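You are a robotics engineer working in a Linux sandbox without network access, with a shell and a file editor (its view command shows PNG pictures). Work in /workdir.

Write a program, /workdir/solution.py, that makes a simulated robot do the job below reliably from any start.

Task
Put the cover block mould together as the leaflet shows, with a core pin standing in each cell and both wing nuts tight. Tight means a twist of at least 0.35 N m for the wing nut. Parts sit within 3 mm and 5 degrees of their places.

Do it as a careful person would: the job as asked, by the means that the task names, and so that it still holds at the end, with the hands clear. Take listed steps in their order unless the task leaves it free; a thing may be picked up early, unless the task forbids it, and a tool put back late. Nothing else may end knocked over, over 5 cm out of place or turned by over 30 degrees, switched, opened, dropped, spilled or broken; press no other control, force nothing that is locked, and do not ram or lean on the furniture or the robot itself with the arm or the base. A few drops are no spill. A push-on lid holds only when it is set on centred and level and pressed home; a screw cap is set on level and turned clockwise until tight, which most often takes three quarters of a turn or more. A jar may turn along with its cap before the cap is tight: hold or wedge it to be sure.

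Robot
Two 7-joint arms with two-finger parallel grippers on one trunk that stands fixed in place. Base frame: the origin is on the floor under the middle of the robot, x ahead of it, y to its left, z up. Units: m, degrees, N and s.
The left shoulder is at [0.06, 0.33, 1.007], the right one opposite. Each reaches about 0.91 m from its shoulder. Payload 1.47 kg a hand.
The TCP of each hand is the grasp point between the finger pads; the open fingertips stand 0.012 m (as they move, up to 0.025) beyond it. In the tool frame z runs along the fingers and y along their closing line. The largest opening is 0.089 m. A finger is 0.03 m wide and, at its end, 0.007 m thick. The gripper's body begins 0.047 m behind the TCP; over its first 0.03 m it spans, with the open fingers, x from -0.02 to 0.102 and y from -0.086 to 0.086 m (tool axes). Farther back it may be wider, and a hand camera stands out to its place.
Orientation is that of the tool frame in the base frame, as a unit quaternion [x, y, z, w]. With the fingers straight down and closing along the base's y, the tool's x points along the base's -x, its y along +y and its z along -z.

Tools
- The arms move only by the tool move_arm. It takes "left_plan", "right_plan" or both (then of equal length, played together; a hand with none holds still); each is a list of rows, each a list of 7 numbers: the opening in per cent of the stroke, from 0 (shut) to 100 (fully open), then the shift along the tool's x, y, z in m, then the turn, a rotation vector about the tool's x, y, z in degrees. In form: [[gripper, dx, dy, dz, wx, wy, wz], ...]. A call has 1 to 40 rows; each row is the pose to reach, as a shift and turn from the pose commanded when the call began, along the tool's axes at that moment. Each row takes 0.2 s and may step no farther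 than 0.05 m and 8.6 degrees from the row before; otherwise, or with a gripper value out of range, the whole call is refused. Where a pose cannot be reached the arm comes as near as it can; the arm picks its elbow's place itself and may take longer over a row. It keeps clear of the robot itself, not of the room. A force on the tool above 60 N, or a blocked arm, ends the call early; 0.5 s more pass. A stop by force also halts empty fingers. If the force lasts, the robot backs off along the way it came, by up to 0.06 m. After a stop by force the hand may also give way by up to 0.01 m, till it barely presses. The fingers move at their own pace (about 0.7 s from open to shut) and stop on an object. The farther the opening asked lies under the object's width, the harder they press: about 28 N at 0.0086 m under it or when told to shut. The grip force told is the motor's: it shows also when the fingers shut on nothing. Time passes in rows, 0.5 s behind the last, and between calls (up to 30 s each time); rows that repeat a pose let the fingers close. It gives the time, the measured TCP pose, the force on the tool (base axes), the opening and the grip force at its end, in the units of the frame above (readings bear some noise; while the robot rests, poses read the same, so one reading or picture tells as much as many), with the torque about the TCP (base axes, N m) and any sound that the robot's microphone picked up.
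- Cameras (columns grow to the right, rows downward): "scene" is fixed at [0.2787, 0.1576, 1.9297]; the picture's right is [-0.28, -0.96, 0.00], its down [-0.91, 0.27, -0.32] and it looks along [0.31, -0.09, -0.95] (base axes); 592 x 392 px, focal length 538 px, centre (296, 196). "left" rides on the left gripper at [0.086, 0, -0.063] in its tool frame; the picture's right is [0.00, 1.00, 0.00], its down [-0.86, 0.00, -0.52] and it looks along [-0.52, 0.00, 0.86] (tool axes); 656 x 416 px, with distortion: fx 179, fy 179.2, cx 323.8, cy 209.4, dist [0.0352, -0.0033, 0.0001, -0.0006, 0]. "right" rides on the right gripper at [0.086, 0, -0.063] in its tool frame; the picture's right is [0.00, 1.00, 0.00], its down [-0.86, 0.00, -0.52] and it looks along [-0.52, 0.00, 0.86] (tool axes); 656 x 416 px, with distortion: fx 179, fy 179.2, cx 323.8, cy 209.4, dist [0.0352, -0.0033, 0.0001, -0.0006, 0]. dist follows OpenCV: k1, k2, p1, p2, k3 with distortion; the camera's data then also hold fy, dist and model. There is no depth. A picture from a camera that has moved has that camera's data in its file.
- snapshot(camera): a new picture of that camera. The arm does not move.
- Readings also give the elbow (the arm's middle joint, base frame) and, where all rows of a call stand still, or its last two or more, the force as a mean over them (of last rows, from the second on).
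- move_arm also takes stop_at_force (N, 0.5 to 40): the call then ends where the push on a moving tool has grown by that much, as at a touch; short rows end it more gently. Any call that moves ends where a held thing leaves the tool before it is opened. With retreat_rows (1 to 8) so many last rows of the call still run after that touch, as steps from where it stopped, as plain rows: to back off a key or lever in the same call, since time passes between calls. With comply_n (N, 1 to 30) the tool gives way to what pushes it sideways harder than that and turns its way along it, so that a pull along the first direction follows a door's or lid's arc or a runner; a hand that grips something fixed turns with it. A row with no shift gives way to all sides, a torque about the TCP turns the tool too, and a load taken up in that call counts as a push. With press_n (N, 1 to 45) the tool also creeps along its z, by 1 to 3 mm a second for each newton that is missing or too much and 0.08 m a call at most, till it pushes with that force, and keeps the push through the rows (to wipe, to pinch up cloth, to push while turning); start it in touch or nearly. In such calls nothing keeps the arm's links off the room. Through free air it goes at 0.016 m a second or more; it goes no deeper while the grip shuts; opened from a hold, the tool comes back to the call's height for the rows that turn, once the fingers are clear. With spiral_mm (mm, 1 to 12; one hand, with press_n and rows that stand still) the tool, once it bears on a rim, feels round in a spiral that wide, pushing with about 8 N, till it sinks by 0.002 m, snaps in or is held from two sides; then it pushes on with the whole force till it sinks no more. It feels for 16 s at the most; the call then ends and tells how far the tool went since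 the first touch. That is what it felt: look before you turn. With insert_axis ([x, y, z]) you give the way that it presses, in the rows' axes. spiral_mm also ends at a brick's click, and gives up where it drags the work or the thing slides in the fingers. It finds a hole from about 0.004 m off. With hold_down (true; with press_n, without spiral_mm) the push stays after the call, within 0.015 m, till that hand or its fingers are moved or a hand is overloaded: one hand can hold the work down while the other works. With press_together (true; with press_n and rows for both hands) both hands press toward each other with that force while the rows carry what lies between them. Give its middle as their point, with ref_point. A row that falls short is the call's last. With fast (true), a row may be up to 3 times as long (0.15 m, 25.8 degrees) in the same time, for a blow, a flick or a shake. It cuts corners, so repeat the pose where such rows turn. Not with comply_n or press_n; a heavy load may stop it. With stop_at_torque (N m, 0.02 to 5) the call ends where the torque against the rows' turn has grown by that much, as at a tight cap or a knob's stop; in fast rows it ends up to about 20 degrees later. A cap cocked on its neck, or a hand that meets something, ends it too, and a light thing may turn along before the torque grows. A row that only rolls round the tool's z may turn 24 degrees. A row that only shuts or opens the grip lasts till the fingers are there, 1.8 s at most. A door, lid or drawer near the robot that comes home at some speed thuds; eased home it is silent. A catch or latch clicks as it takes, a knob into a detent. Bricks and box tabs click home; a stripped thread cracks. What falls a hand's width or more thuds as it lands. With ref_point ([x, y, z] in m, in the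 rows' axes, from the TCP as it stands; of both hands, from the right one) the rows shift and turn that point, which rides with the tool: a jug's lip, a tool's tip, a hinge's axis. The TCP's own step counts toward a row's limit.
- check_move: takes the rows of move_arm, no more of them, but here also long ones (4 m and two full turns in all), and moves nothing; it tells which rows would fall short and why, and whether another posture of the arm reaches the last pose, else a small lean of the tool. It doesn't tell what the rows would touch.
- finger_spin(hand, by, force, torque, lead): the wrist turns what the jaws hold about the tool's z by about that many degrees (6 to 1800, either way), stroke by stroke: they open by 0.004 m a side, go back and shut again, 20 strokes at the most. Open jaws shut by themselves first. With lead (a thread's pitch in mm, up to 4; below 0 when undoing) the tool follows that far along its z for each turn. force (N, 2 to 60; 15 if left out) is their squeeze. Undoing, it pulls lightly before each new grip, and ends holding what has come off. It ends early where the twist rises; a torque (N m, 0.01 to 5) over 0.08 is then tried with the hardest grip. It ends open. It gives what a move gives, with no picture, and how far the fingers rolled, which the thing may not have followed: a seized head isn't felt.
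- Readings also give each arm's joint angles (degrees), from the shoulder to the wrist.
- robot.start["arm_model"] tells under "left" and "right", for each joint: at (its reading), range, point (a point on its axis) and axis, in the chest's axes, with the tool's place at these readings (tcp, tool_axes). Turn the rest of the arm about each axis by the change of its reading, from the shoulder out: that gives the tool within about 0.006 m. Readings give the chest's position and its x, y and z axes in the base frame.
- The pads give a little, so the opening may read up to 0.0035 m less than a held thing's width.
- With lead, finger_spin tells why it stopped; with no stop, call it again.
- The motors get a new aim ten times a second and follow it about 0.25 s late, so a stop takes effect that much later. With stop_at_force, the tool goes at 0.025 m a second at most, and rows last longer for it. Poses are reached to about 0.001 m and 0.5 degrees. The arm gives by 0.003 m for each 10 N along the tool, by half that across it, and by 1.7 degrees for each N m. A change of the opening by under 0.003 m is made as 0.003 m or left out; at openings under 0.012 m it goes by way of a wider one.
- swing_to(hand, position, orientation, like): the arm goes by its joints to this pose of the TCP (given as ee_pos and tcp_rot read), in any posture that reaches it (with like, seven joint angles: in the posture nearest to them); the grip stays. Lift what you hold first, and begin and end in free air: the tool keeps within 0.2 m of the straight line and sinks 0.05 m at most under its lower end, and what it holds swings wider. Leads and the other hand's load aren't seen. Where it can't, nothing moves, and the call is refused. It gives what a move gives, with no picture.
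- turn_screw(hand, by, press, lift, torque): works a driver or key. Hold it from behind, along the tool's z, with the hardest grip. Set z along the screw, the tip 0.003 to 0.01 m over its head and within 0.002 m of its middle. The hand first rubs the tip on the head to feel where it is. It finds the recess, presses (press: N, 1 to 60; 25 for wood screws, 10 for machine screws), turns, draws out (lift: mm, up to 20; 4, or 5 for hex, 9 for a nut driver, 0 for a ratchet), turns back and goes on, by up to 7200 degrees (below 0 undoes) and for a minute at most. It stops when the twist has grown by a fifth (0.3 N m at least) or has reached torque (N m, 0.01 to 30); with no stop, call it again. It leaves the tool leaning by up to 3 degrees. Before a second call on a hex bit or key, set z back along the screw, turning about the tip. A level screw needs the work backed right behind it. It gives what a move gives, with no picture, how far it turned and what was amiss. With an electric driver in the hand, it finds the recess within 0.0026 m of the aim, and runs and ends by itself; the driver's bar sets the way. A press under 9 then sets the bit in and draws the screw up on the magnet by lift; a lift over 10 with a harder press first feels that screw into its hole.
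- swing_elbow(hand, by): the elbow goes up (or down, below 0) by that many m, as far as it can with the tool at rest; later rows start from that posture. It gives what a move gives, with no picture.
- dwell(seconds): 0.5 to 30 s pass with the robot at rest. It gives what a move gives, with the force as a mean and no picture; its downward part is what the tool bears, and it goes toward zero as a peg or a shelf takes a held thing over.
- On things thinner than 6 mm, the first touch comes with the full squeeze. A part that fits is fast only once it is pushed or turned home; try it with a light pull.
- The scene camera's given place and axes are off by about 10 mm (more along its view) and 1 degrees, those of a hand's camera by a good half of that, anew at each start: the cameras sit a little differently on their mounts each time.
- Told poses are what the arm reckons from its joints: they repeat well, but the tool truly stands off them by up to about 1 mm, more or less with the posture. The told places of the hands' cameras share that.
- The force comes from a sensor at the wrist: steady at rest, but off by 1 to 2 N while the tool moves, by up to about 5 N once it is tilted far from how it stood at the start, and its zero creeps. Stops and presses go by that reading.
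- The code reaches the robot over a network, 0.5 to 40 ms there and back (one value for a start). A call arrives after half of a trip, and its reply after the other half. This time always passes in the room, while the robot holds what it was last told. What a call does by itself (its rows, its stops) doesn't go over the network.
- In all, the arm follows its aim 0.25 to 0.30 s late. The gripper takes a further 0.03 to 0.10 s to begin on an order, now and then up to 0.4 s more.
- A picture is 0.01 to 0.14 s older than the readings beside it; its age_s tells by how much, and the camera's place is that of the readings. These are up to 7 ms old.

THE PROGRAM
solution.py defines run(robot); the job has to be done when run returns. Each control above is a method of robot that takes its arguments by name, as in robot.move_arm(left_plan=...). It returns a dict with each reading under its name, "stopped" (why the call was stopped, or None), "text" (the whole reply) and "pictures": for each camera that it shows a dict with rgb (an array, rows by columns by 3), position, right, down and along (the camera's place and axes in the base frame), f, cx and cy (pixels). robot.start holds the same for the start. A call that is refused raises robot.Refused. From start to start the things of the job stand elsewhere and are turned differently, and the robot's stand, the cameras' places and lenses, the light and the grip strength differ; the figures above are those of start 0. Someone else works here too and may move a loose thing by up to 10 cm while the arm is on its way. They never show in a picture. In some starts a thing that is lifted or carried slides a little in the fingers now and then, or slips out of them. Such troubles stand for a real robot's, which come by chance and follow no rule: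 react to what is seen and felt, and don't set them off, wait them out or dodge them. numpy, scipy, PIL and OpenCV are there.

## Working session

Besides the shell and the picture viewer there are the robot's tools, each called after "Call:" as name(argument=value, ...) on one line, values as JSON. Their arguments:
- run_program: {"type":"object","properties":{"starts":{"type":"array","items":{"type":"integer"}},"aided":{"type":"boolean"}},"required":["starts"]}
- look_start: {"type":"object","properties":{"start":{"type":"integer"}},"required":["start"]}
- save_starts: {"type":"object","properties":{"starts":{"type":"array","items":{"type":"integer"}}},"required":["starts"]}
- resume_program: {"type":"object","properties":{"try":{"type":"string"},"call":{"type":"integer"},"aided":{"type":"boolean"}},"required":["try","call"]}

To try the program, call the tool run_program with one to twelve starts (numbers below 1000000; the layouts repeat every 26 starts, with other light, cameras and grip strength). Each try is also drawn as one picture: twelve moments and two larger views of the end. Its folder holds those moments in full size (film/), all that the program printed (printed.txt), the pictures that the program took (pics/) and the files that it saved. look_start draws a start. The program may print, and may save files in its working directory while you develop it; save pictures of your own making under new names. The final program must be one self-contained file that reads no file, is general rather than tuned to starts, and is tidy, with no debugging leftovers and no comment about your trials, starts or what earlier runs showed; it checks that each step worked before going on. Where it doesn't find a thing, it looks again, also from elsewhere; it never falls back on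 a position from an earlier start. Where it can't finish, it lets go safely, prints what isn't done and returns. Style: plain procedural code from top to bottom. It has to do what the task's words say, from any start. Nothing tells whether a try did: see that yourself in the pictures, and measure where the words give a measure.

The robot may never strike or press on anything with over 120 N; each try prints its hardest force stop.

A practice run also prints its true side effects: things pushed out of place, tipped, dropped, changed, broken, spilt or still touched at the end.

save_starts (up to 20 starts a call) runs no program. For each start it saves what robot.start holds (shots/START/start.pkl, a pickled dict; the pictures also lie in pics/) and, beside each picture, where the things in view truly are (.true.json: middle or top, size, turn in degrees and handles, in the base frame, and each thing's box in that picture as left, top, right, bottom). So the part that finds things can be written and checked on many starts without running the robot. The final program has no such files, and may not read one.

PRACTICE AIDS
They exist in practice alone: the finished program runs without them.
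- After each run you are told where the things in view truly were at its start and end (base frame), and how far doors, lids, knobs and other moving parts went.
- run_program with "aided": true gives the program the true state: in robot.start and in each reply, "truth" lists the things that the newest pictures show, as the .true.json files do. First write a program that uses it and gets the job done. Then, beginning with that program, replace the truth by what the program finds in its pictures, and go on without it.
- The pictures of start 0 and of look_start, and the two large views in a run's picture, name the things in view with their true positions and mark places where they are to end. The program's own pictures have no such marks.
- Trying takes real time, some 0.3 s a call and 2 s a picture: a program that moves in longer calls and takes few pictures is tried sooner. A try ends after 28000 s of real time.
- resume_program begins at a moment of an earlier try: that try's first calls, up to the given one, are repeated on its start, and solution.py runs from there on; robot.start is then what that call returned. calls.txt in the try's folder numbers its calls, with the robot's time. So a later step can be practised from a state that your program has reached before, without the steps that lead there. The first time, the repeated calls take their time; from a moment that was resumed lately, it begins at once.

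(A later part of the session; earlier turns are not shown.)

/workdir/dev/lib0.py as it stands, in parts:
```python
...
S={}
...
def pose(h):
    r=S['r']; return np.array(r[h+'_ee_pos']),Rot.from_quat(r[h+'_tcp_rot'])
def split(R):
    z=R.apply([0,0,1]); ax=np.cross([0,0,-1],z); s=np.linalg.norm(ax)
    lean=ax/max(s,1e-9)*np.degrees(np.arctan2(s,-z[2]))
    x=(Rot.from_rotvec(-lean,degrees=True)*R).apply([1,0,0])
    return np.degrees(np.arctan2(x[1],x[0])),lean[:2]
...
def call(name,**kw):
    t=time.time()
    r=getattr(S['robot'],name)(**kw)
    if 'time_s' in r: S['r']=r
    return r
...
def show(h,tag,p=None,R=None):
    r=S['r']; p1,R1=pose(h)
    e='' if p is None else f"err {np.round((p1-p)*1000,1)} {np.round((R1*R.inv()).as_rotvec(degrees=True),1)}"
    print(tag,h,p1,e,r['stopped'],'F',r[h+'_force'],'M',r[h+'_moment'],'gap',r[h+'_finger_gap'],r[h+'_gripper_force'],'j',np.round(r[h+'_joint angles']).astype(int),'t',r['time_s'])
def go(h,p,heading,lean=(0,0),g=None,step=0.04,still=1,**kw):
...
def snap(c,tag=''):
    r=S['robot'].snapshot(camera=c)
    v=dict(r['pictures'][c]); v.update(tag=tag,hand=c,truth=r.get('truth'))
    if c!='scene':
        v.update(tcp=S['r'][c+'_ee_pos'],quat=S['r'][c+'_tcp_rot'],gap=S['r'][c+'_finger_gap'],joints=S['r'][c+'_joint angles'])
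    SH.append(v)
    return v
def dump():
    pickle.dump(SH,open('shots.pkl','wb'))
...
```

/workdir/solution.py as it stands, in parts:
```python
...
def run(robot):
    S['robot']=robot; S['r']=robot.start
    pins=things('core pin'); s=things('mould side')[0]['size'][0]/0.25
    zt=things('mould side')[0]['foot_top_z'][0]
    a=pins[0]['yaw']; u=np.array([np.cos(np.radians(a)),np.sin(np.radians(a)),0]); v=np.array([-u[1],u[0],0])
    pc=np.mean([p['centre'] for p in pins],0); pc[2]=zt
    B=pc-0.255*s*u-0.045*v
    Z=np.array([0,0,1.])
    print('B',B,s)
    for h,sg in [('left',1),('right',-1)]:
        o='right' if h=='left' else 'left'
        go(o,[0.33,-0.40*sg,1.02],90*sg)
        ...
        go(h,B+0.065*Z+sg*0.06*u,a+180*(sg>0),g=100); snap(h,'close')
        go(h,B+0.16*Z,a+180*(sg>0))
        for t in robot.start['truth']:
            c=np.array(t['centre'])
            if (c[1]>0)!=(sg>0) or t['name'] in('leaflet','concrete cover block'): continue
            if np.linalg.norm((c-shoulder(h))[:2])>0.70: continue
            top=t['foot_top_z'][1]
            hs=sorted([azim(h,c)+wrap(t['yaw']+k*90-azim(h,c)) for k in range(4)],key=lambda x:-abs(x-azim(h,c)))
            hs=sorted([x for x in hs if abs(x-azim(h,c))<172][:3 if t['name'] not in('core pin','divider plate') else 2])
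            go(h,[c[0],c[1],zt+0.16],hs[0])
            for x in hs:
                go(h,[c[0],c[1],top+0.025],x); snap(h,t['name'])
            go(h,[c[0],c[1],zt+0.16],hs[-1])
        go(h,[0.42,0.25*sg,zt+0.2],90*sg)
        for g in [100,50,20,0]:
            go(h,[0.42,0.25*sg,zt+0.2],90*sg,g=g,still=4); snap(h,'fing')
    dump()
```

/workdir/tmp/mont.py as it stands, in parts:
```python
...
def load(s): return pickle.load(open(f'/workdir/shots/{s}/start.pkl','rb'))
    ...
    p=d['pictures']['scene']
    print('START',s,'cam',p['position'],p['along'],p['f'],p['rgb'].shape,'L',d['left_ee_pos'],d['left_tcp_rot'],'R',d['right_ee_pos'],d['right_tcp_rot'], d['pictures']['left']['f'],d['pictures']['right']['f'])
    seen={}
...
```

View /workdir/tmp/a.png

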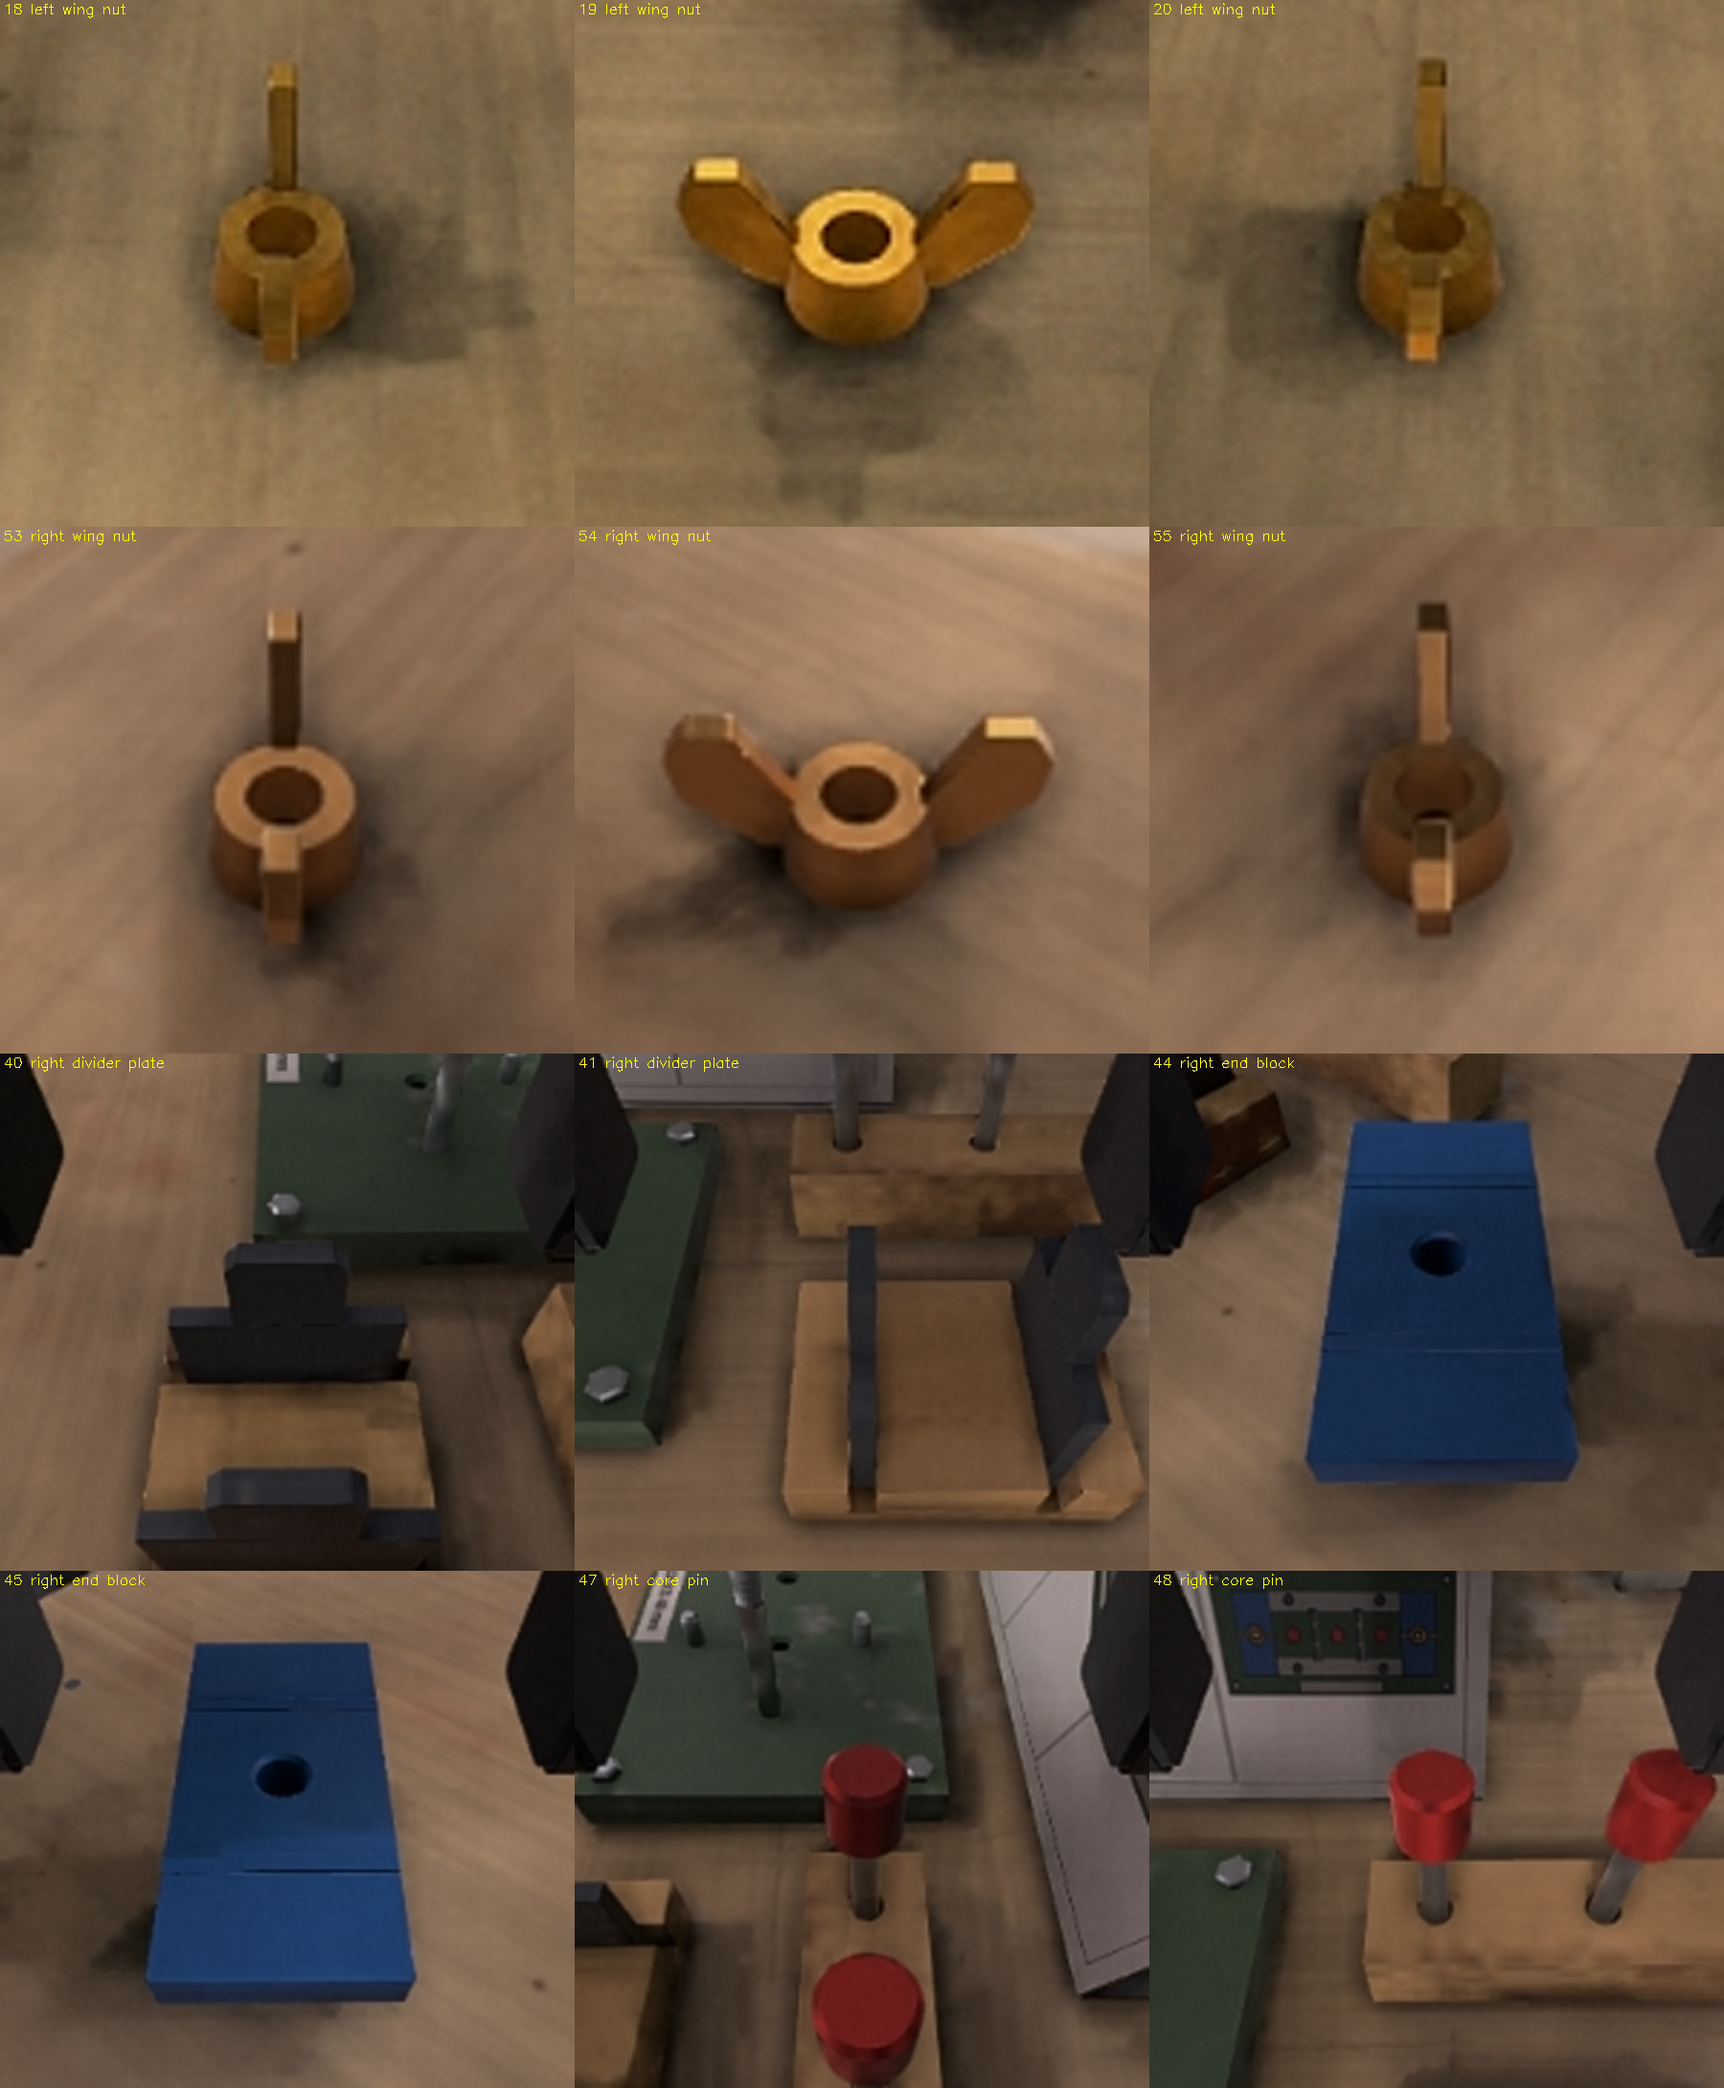

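View /workdir/tmp/b.png

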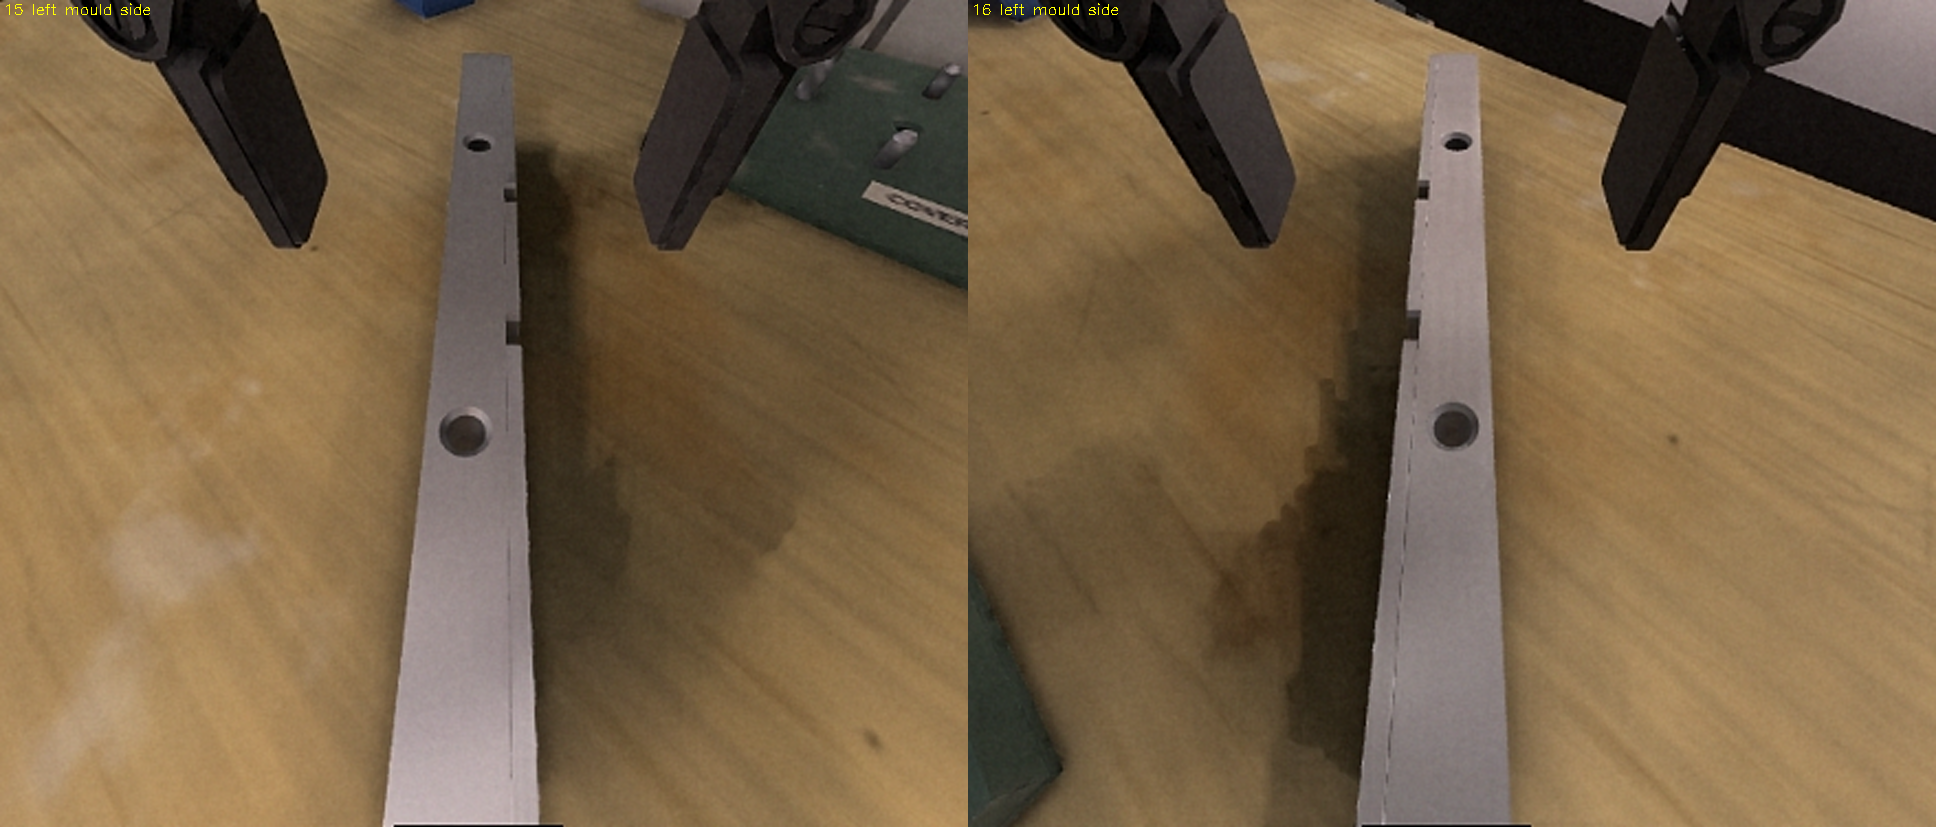

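```bash
cd /workdir; cat > dev/geo0.py <<'E'
import numpy as np, cv2, pickle
from scipy.spatial.transform import Rotation as Rot
from scipy.optimize import least_squares
def frame(p=(0,0,0),w=(0,0,0)):
    T=np.eye(4); T[:3,:3]=Rot.from_rotvec(w).as_matrix(); T[:3,3]=p; return T
def told(v):
    T=np.eye(4); T[:3,:3]=Rot.from_matrix(np.column_stack([v['right'],v['down'],v['along']])).as_matrix(); T[:3,3]=v['position']; return T
def proj(v,C,P):
    q=(P-C[:3,3])@C[:3,:3]; z=np.maximum(q[...,2],1e-4); x=q[...,0]/z; y=q[...,1]/z
    k1,k2,p1,p2,_=v.get('dist',np.zeros(5)); r2=np.minimum(x*x+y*y,7); k=1+k1*r2+k2*r2*r2
    return np.stack([v['f']*(x*k+2*p1*x*y+p2*(r2+2*x*x))+v['cx'],v.get('fy',v['f'])*(y*k+p1*(r2+2*y*y)+2*p2*x*y)+v['cy']],-1)
def ap(T,P): return P@T[:3,:3].T+T[:3,3]
def ortho(v,C,T,xr,yr,res,interp=cv2.INTER_CUBIC):
    X,Y=np.meshgrid(np.arange(xr[0],xr[1],res),np.arange(yr[1],yr[0],-res))
    px=proj(v,C,ap(T,np.stack([X,Y,0*X],-1))).astype(np.float32)
    return cv2.remap(v['rgb'],px[...,0],px[...,1],interp)[:,:,::-1].copy()
def grid(im,xr,yr,res,step=0.01):
    im=im.copy()
    for x in np.arange(np.ceil(xr[0]/step)*step,xr[1],step):
        c=int(round((x-xr[0])/res)); im[::6,min(c,im.shape[1]-1)]=(0,255,255); cv2.putText(im,str(int(round(x*1000))),(c+1,10),0,0.35,(255,255,255))
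    for y in np.arange(np.ceil(yr[0]/step)*step,yr[1],step):
        c=int(round((yr[1]-y)/res)); im[min(c,im.shape[0]-1),::6]=(0,255,255); cv2.putText(im,str(int(round(y*1000))),(0,c-1),0,0.35,(255,255,255))
    return im
def rect(x0,x1,y0,y1,n=24):
    t=np.linspace(.06,.94,n); o=np.ones(n); z=0*o
    P=np.vstack([np.c_[x0+(x1-x0)*t,y0*o,z],np.c_[x0+(x1-x0)*t,y1*o,z],np.c_[x0*o,y0+(y1-y0)*t,z],np.c_[x1*o,y0+(y1-y0)*t,z]])
    N=np.repeat([[0,-1,0],[0,1,0],[-1,0,0],[1,0,0]],n,0).astype(float)
    return P,N
def plate_pts(d,campos):
    L,W,H,lx,ly0,ly1=d
    P,N=rect(-L/2,L/2,-W/2,W/2); ok=((campos-P)*N).sum(1)<0
    Q,M=rect(-lx,lx,ly0,ly1,10)
    return np.vstack([P,Q]),np.vstack([N,M]),np.r_[ok,np.ones(len(Q),bool)]
def calib(V,B,a,s,pp=0):
    x=np.r_[np.zeros(6),B[0],B[1],B[2],np.radians(a),np.array([0.28,0.13,0.014,0.05,-0.062,-0.048])*s]
    def pts(x,v):
        T=frame(x[6:9],(0,0,x[9])); C=told(v)@frame(x[:3],x[3:6])
        P,N,ok=plate_pts(x[10:16],ap(np.linalg.inv(T),C[:3,3]))
        px=proj(v,C,ap(T,P))+pp; t=proj(v,C,ap(T,P+1e-4*np.cross(N,[0,0,1])))+pp-px
        n=np.c_[t[:,1],-t[:,0]]; n/=np.linalg.norm(n,axis=1)[:,None]
        return px,n,ok
    for R in [14,14,10,10,7,5,4,3,2,2]:
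        M=[]
        for v in V:
            px,n,ok=pts(x,v); im=np.sqrt(v['rgb'].astype(np.float32)) if R>4 else v['rgb'].astype(np.float32)
            ts=np.arange(-R-1,R+1.01,0.25); g=(px[:,None]+ts[None,:,None]*n[:,None]).astype(np.float32)
            pr=cv2.remap(cv2.GaussianBlur(im,(0,0),0.7),g[...,0],g[...,1],cv2.INTER_CUBIC)
            e=np.linalg.norm(pr[:,8:]-pr[:,:-8],axis=2); k=e.argmax(1)
            ok=ok&(px[:,0]>5)&(px[:,0]<650)&(px[:,1]>5)&(px[:,1]<240)&(k>0)&(k<e.shape[1]-1)
            M.append((px+ts[4:-4][k][:,None]*n,n,ok))
        f=lambda x:np.concatenate([((pts(x,v)[0]-m)*n).sum(1)[ok] for v,(m,n,ok) in zip(V,M)]+[x[:3]/0.01,x[3:6]/0.02,[(x[12]-0.014)/0.001]])
        r=least_squares(f,x,loss='cauchy',f_scale=R/6,x_scale=0.01,max_nfev=15); x=r.x
    print('n',len(r.fun),'mad',np.median(abs(r.fun)).round(3),'mount',np.round(x[:3]*1000,2),np.round(np.degrees(x[3:6]),2),'plate',np.round(x[6:9],4),np.degrees(x[9]).round(2),'dims/s',np.round(x[10:]/s*1000,2))
    return x
E
cat > tmp/t1.py <<'E'
import sys; sys.path.insert(0,'/workdir/dev')
from geo0 import *
out={}
for run,s,zt,a in [('005_start13',1.036,0.738,-82),('005_start25',1.036,0.739,-94)]:
    V=pickle.load(open(f'/workdir/runs/{run}/shots.pkl','rb'))
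    for h in ['left','right']:
        W=[v for v in V if v['hand']==h and v['tag']=='cal']
        im=ortho(W[0],told(W[0]),frame((0,0,zt+0.014)),(0.4,0.9),(-0.3,0.3),0.001).astype(float)+5
        m=((np.log(im[...,1]/im[...,2])>0.08)&(im[...,1]>im[...,0])).astype(np.uint8)
        c=max(cv2.findContours(cv2.morphologyEx(m,cv2.MORPH_OPEN,np.ones((9,9))),0,2)[0],key=cv2.contourArea); r=cv2.minAreaRect(c)
        B=[0.4+r[0][0]/1000,0.3-r[0][1]/1000,zt+0.014]; print(r)
        for pp in [-0.5,0]:
            out[run,h]=calib(W,B,a,s,pp)
pickle.dump(out,open('/workdir/tmp/cal.pkl','wb'))
E
python3 tmp/t1.py
```

```text
((288.8328857421875, 254.03829956054688), (312.3092041015625, 149.23028564453125), 82.52843475341797)
n 815 mad 0.176 mount [-2.89 -9.1  -2.74] [-0.12 -0.17 -0.29] plate [0.6828 0.0419 0.7539] -81.89 dims/s [300.78 137.3   13.51  55.28 -54.55 -54.55]
n 817 mad 0.167 mount [-2.51 -9.07 -2.82] [-0.25 -0.14 -0.32] plate [0.6901 0.043  0.7539] -81.85 dims/s [300.6  123.11  13.51  55.22 -61.59 -61.6 ]
((282.7532653808594, 249.49569702148438), (310.2402038574219, 151.91986083984375), 82.11685943603516)
n 802 mad 0.037 mount [-6.6  -0.91 -4.25] [ 0.26 -0.5   0.19] plate [0.683  0.0419 0.7549] -82.15 dims/s [299.8  137.1   13.51  55.2  -68.55 -54.2 ]
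n 801 mad 0.217 mount [-6.31 -0.68 -4.56] [ 0.17 -0.44  0.08] plate [0.683  0.0419 0.7548] -82.05 dims/s [300.11 137.32  13.51  55.29 -68.63 -54.27]
((239.3299560546875, 326.5480041503906), (152.68081665039062, 312.84002685546875), 4.063365936279297)
n 804 mad 0.241 mount [-3.46 -7.63 -7.32] [-0.13 -0.24 -0.47] plate [ 0.6406 -0.0319  0.7575] -93.73 dims/s [299.63 122.56  13.51  55.09 -61.26 -61.27]
n 791 mad 0.234 mount [-3.38 -7.47 -7.68] [-0.23 -0.13 -0.51] plate [ 0.6406 -0.032   0.7574] -93.7 dims/s [299.86 122.73  13.51  55.15 -61.36 -61.35]
((230.43374633789062, 330.0354919433594), (151.12881469726562, 320.754638671875), 4.297386646270752)
n 704 mad 0.212 mount [-0.04  0.18  9.52] [-0.07 -0.33 -0.12] plate [ 0.6337 -0.0311  0.7574] -93.58 dims/s [275.08 136.52  13.51  54.58 -54.19 -54.19]
n 705 mad 0.204 mount [-0.06  0.23  9.5 ] [-0.23 -0.2  -0.14] plate [ 0.6336 -0.0311  0.7575] -93.56 dims/s [274.72 136.39  13.51  54.58 -54.1  -54.1 ]
```

```bash
cd /workdir; sed -i 's/\[0.28,0.13,0.014,0.05,-0.062,-0.048\]/[0.30,0.14,0.014,0.055,-0.067,-0.053]/' dev/geo0.py
python3 - <<'E'
import re
s=open('/workdir/dev/geo0.py').read()
s=s.replace("for R in [14,14,10,10,7,5,4,3,2,2]:","x0=x.copy()\n    for R in [14,14,10,10,7,7,5,4,3,2,2,2,1.5,1.5]:")
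s=s.replace("[(x[12]-0.014)/0.001]])","[(x[12]-0.014)/0.001],(x-x0)[10:]*(1e3 if R>2 else 1)]+([(x-x0)[10:]*1e3]*200 if R>2 else []))")
s=s.replace("M.append((px+ts[4:-4][k][:,None]*n,n,ok))","kk=np.clip(k,2,e.shape[1]-3); i=np.arange(len(k)); a_,b_,c_=e[i,kk-2],e[i,kk],e[i,kk+2]; d=np.clip(0.25*(a_-c_)/(a_-2*b_+c_-1e-6),-.3,.3)\n            M.append((px+(ts[4:-4][kk]+d)[:,None]*n,n,ok))")
open('/workdir/dev/geo0.py','w').write(s)
E
sed -i 's/for pp in \[-0.5,0\]/for pp in [0,-0.5]/; s/; print(r)//' tmp/t1.py; python3 tmp/t1.py
```

```text
n 809 mad 0.133 mount [-2.6  -8.95 -2.82] [-0.23 -0.12 -0.32] plate [0.6812 0.0416 0.7539] -81.85 dims/s [300.66 140.4   13.51  55.25 -67.01 -52.91]
n 812 mad 0.131 mount [-2.77 -9.08 -2.55] [-0.1  -0.2  -0.31] plate [0.6812 0.0416 0.7538] -81.87 dims/s [300.57 140.3   13.51  55.25 -67.01 -52.91]
n 786 mad 0.123 mount [-6.36 -0.72 -4.49] [ 0.16 -0.43  0.07] plate [0.6814 0.0417 0.7548] -82.04 dims/s [300.09 140.33  13.51  55.28 -67.1  -52.76]
n 785 mad 0.118 mount [-6.61 -1.   -4.24] [ 0.24 -0.5   0.17] plate [0.6815 0.0417 0.7549] -82.13 dims/s [299.82 140.04  13.51  55.21 -67.07 -52.74]
n 765 mad 0.175 mount [-3.23 -7.61 -7.67] [-0.26 -0.17 -0.46] plate [ 0.6316 -0.0315  0.7573] -93.77 dims/s [299.97 140.17  13.51  55.4  -67.27 -52.65]
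n 766 mad 0.176 mount [-3.5  -7.85 -7.17] [-0.18 -0.24 -0.41] plate [ 0.6316 -0.0314  0.7572] -93.8 dims/s [299.63 139.95  13.51  55.33 -67.17 -52.54]
n 772 mad 0.163 mount [-0.39 -0.15  9.86] [-0.26 -0.12 -0.13] plate [ 0.6321 -0.0311  0.757 ] -93.53 dims/s [298.24 139.54  13.51  54.77 -66.75 -52.64]
n 773 mad 0.175 mount [-0.62 -0.27 10.04] [-0.14 -0.19 -0.1 ] plate [ 0.6321 -0.0311  0.757 ] -93.56 dims/s [298.17 139.42  13.51  54.75 -66.81 -52.69]
```

```bash
cd /workdir; cat > tmp/t2.py <<'E'
import sys; sys.path.insert(0,'/workdir/dev')
from geo0 import *
cal=pickle.load(open('/workdir/tmp/cal.pkl','rb'))
VV={r:pickle.load(open(f'/workdir/runs/{r}/shots.pkl','rb')) for r in ['005_start13','005_start25']}
for r in VV:
    for v in VV[r]: v['cx']-=.5; v['cy']-=.5
s=1.036; SC=np.diag([s,s,s,1])
XZ=frame(w=(np.pi/2,0,0)); YZ=frame(w=(0,0,np.pi/2))@XZ
def o(run,i,name,plane,xr,yr,res,step=0.01,gain=1.5):
    v=VV[run][i]; x=cal[run,v['hand']]; C=told(v)@frame(x[:3],x[3:6])
    if name=='plate': T=frame(x[6:9],(0,0,x[9]))
    else:
        t=min([t for t in v['truth'] if t['name']==name],key=lambda t:np.linalg.norm(np.subtract(t['centre'],v['tcp'])))
        T=frame((*t['centre'][:2],t['foot_top_z'][0]),(0,0,np.radians(t['yaw'])))
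    return grid(cv2.convertScaleAbs(ortho(v,C,T@SC@plane,xr,yr,res),alpha=gain),xr,yr,res,step)
def cat(rows):
    R=[]
    for r in rows:
        H=max(i.shape[0] for i in r); R.append(np.hstack([cv2.copyMakeBorder(i,0,H-i.shape[0]+4,0,4,0) for i in r]))
    W=max(i.shape[1] for i in R); return np.vstack([cv2.copyMakeBorder(i,0,0,0,W-i.shape[1],0) for i in R])
A,B='005_start13','005_start25'
Z=lambda z:frame((0,0,z))
if __name__=='__main__':
  cv2.imwrite('/workdir/tmp/a.png',cat([[o(A,10,'plate',Z(0),(-0.07,0.11),(-0.045,0.045),0.00018),o(A,9,'plate',XZ,(-0.12,-0.08),(-0.01,0.09),0.00018),o(A,9,'plate',XZ,(0.08,0.12),(-0.01,0.09),0.00018),o(A,9,'plate',frame((0,0.037,0))@XZ,(-0.07,-0.03),(-0.01,0.03),0.00018,0.005)],
   [o(A,15,'mould side',Z(0.04),(-0.07,0.07),(-0.015,0.015),0.0001,0.005)],[o(A,16,'mould side',Z(0.04),(-0.07,0.07),(-0.015,0.015),0.0001,0.005)],
   [o(A,19,'wing nut',XZ,(-0.03,0.03),(-0.01,0.035),0.0001,0.005),o(A,19,'wing nut',Z(0.013),(-0.015,0.015),(-0.02,0.02),0.0001,0.005),o(A,19,'wing nut',Z(0.0),(-0.015,0.015),(-0.02,0.02),0.0001,0.005),o(A,18,'wing nut',Z(0.025),(-0.028,0.028),(-0.015,0.015),0.0001,0.005)]]))
  cv2.imwrite('/workdir/tmp/b.png',cat([[o(B,40,'divider plate',YZ,(-0.035,0.035),(-0.01,0.07),0.00016,0.005,2.5),o(B,48,'core pin',XZ,(-0.02,0.02),(-0.01,0.09),0.00016,0.005,2),o(B,41,'core pin',XZ,(-0.02,0.02),(-0.01,0.09),0.00016,0.005,2),o(B,41,'divider plate',Z(0.014),(-0.03,0.08),(-0.045,0.045),0.00016,0.01,2)],
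   [o(B,46,'end block',Z(0.0495)@frame(w=(0,0,np.pi/2)),(-0.055,0.055),(-0.03,0.03),0.00018,0.005,2),o(A,14,'end block',frame((0.022,0,0))@YZ,(-0.05,0.05),(-0.01,0.06),0.00018,0.005,2),o(A,14,'end block',frame((-0.022,0,0))@YZ,(-0.05,0.05),(-0.01,0.06),0.00018,0.005,2)]]))
E
python3 tmp/t2.py
```

```text
(no output)
```

View /workdir/tmp/a.png

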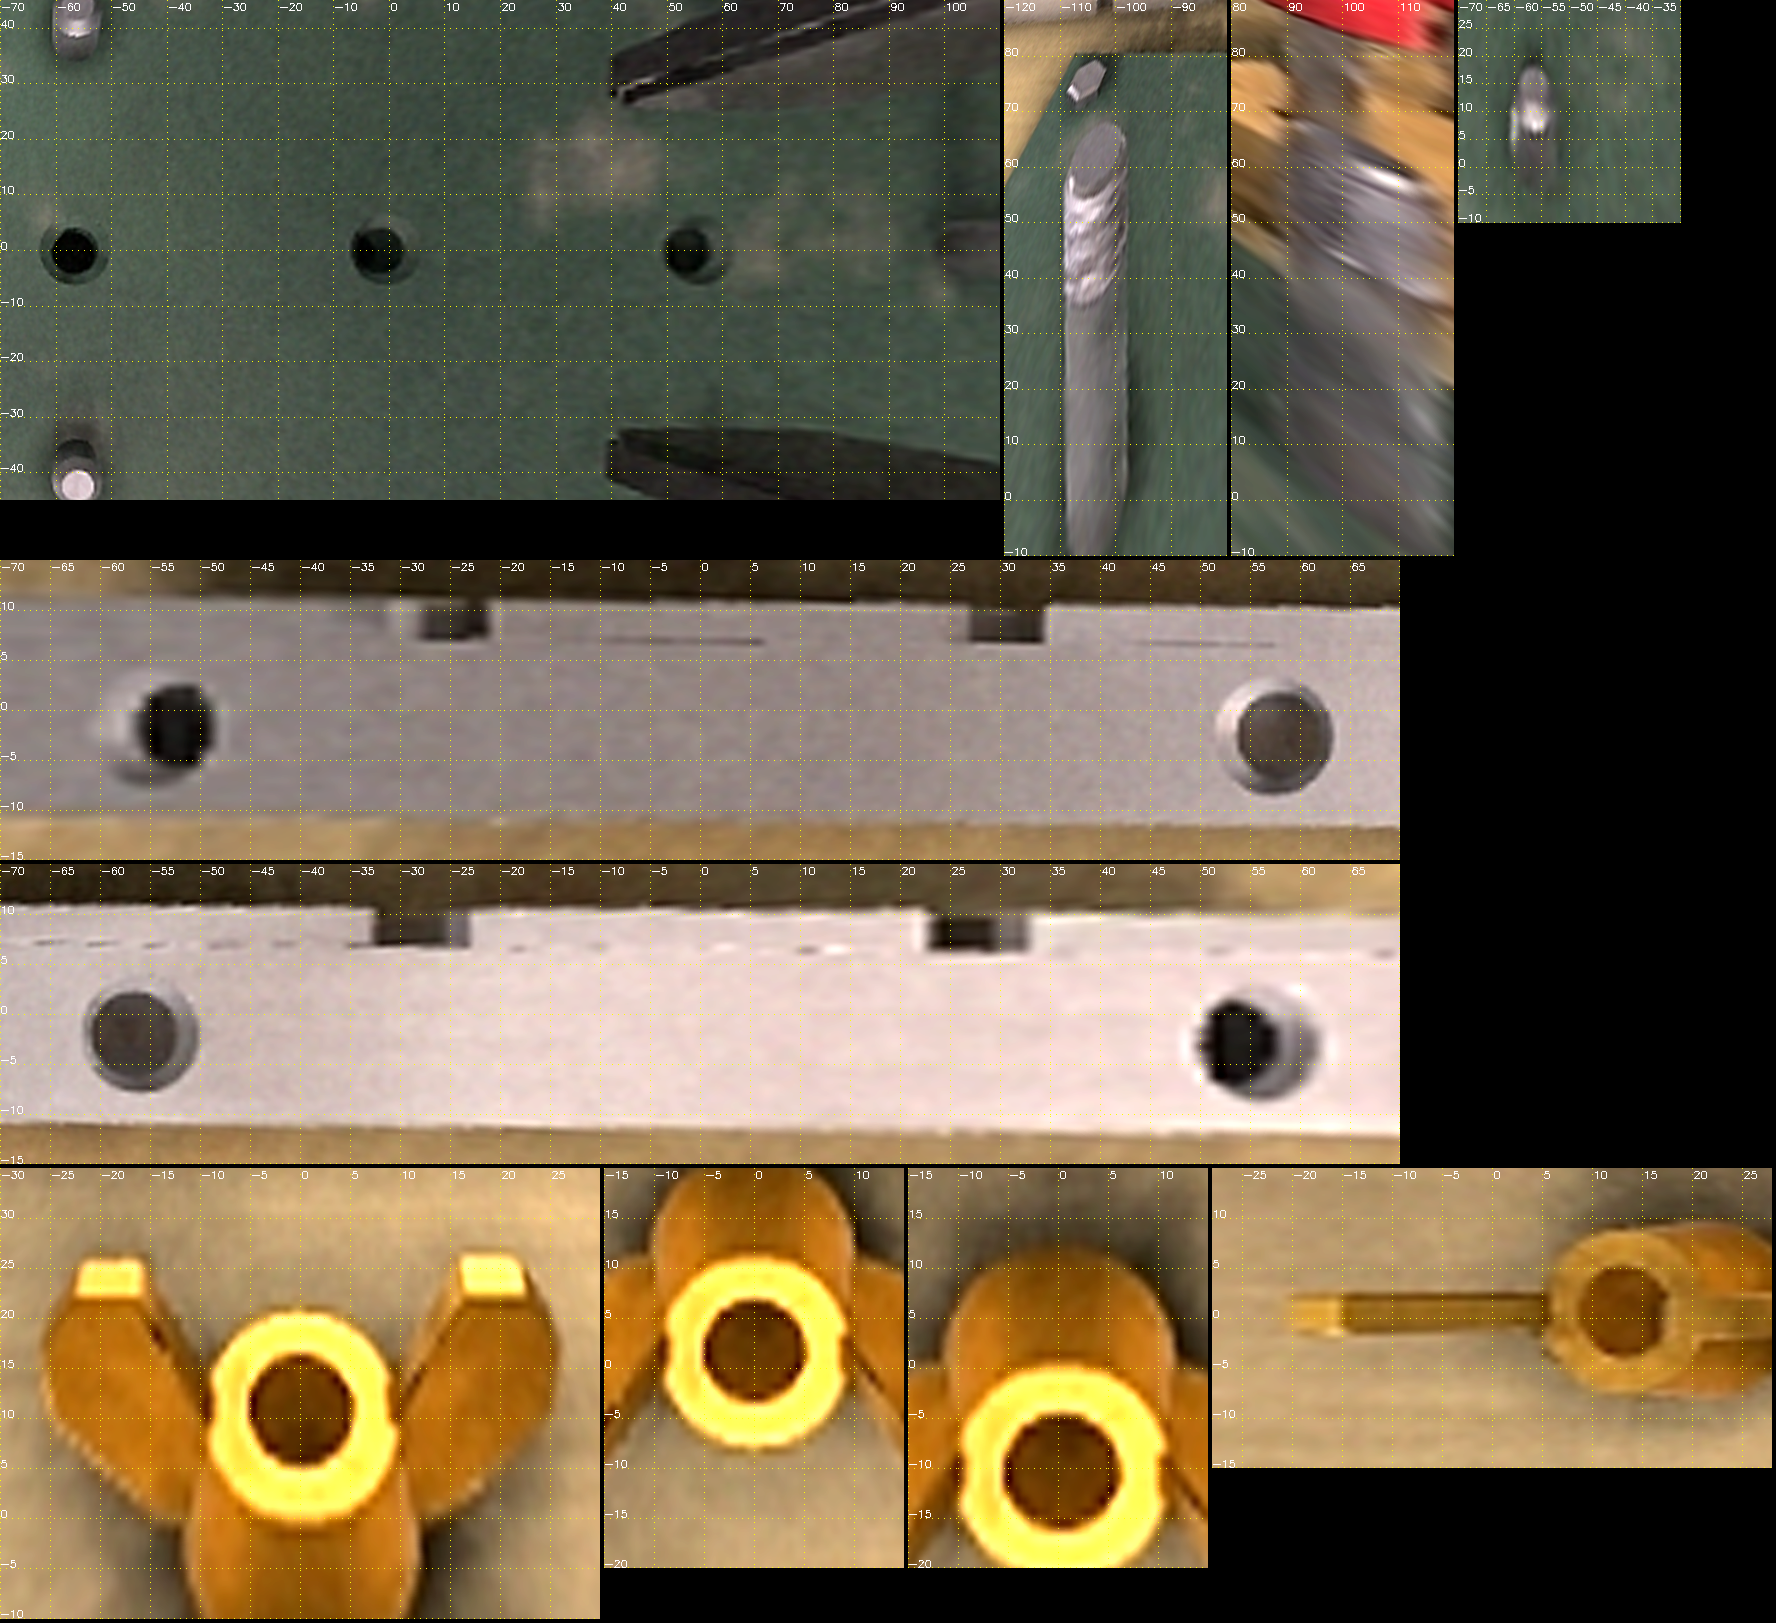

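View /workdir/tmp/b.png

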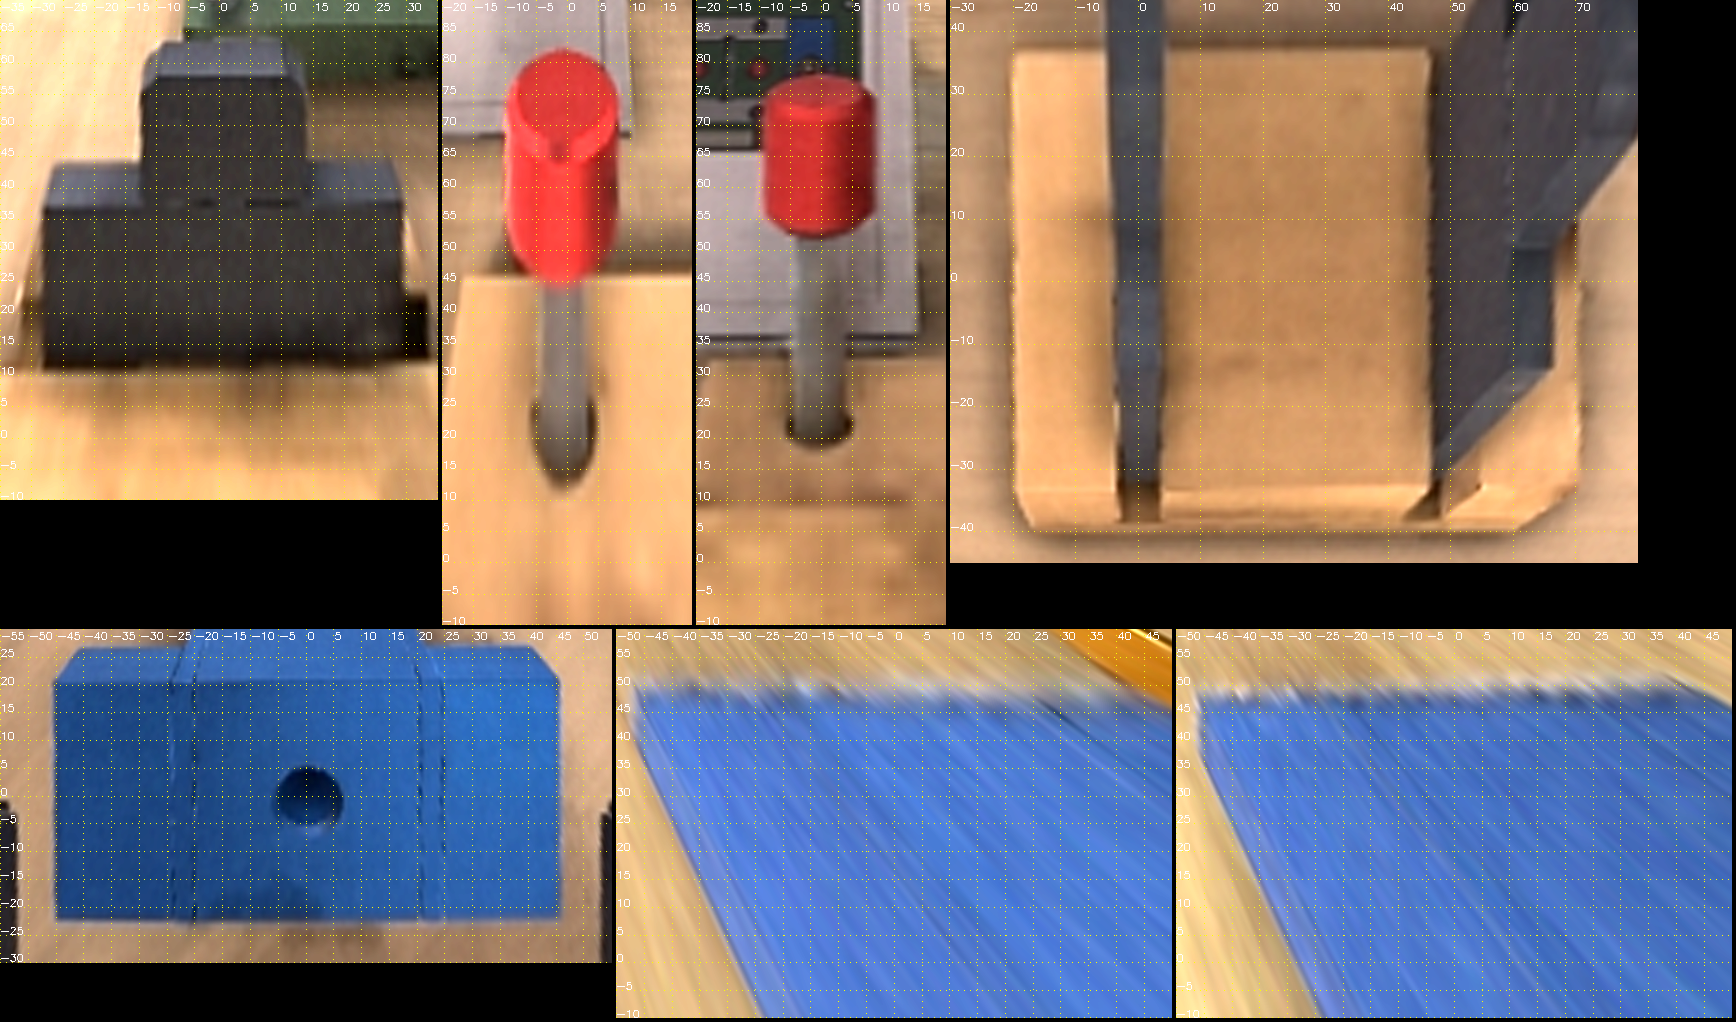

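```bash
cd /workdir; cat >> dev/lib0.py <<'E'
_log=[]
def print(*a):
    with open('log.txt','a') as f: f.write(' '.join(map(str,a))+'\n')
Z=np.array([0,0,1.])
def tip(gap): return np.sqrt(0.055**2-(gap/2-0.0089)**2)-0.030
def pct(gap): return min(100,gap/0.0887*100)
def rel(h,d=(0,0,0),g=None,n=1,still=0,tag='rel',**kw):
    if g is None: g=S.get('g'+h,100)
    S['g'+h]=g
    p0,R0=pose(h); e=R0.inv().apply(np.array(d,float))
    rows=[[float(g),*map(float,e*k/n),0,0,0] for k in range(1,n+1)]
    r=call('move_arm',**{h+'_plan':rows+[rows[-1]]*still},**kw); show(h,tag)
    extra={k:v for k,v in r.items() if not k.startswith(('left','right','chest')) and k not in('text','stopped','time_s','truth','pictures')}
    if extra: print('   ',extra)
    return r
def true_near(v,name,p):
    return min([t for t in v['truth'] if t['name']==name],key=lambda t:np.linalg.norm(np.subtract(t['centre'],p)))
E
cat dev/lib0.py > solution.py; cat >> solution.py <<'E'
def run(robot):
    S['robot']=robot; S['r']=robot.start
    try: main(robot)
    finally: dump()
def main(robot):
    s=1.036; zt=0.739; B=np.array([0.632,-0.0313,0.7556]); a=-93.7
    u=np.array([np.cos(np.radians(a)),np.sin(np.radians(a)),0]); v=np.array([-u[1],u[0],0])
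    def pick(h,name,near,dyaw,w,depth):
        t=true_near(robot.start,name,near)
        for k in range(2):
            c=np.array(t['centre']); top=t['foot_top_z'][1]
            go(h,[c[0],c[1],top+(0.1 if k==0 else 0.05)],t['yaw']+dyaw,g=pct(w+0.02),still=2)
            t=true_near(snap(h,'pre '+name),name,c)
        c=np.array(t['centre']); go(h,[c[0],c[1],top+0.05],t['yaw']+dyaw)
        p=np.array([c[0],c[1],top-depth+tip(w)])
        go(h,p,t['yaw']+dyaw,step=0.02,still=2)
        rel(h,g=0,tag='grip'); rel(h,still=2)
        off=pose(h)[0][2]-t['foot_top_z'][0]
        go(h,p+0.10*Z,t['yaw']+dyaw,step=0.025,still=3)
        print('   held',true_near(snap(h,'held '+name),name,pose(h)[0]))
        return off
    def place(h,name,P,yaw,dyaw,off,entry,w,release=True):
        go(h,P+(off+0.09)*Z,yaw+dyaw,still=2)
        p=P+(off+entry+0.004)*Z
        go(h,p,yaw+dyaw,step=0.02,still=3)
        t=true_near(snap(h,'over '+name),name,pose(h)[0]); print('   over',t,np.round(np.array(t['centre'])-P,4))
        p=pose(h)[0]-np.r_[np.array(t['centre'])[:2]-P[:2],0]
        go(h,p,yaw+dyaw,still=3)
        r=rel(h,-(entry+0.008)*Z,n=int((entry+0.008)/0.003)+1,stop_at_force=8,tag='down')
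        print('   left to go',pose(h)[0][2]-P[2]-off)
        if pose(h)[0][2]-P[2]-off>0.002:
            r=rel(h,still=3,press_n=12,spiral_mm=3,tag='spiral'); print(r['text'].split('chest axes')[1])
            print('   left to go',pose(h)[0][2]-P[2]-off)
        if release:
            rel(h,g=pct(w+0.012),tag='open')
            rel(h,0.09*Z,n=4)
            t=true_near(snap(h,'set '+name),name,P); print('   set',t,np.round(np.array(t['centre'])-P,4))
    go('right',[0.33,-0.38,1.02],90)
    go('left',[0.5,0.2,0.95],-90)
    for k in range(3): rel('left',still=3,tag='zero')
    for k in range(4): rel('left',(0.0003,0,0),still=3,tag='0.3mm')
    for k in range(3): rel('left',(0,0,-0.005),still=3,tag='z5mm')
    off=pick('left','mould side',[0.557,0.16,0.76],0,0.022*s,0.026)
    place('left','mould side',B-0.036*s*v,a,0,off,0.012*s,0.022*s)
    off=pick('left','mould side',[0.695,0.247,0.76],0,0.022*s,0.026)
    place('left','mould side',B+0.036*s*v,a+180,0,off,0.012*s,0.022*s)
    go('left',[0.4,0.38,1.02],-90)
    for k,y in [(-1,-0.246),(1,-0.298)]:
        off=pick('right','divider plate',[0.557,y,0.777],90,0.006*s,0.020)
        place('right','divider plate',B+k*0.028*s*u,a,90,off,0.040*s,0.006*s)
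    off=pick('right','end block',[0.532,-0.436,0.765],90,0.044*s,0.025)
    place('right','end block',B+0.103*s*u,a,90,off,0.062*s,0.044*s)
    go('right',[0.33,-0.38,1.02],90)
    off=pick('left','end block',[0.516,0.383,0.765],90,0.044*s,0.025)
    place('left','end block',B-0.103*s*u,a,90,off,0.062*s,0.044*s)
    off=pick('left','wing nut',[0.655,0.333,0.765],90,0.051*s,0.020)
    place('left','wing nut',B-0.103*s*u+0.060*s*Z,a+180,0,off,0.002*s,0.051*s,release=False)
    print('   nut',true_near(snap('left','on stud'),'wing nut',pose('left')[0]))
    snap('scene')
E
```

```text
(no output)
```

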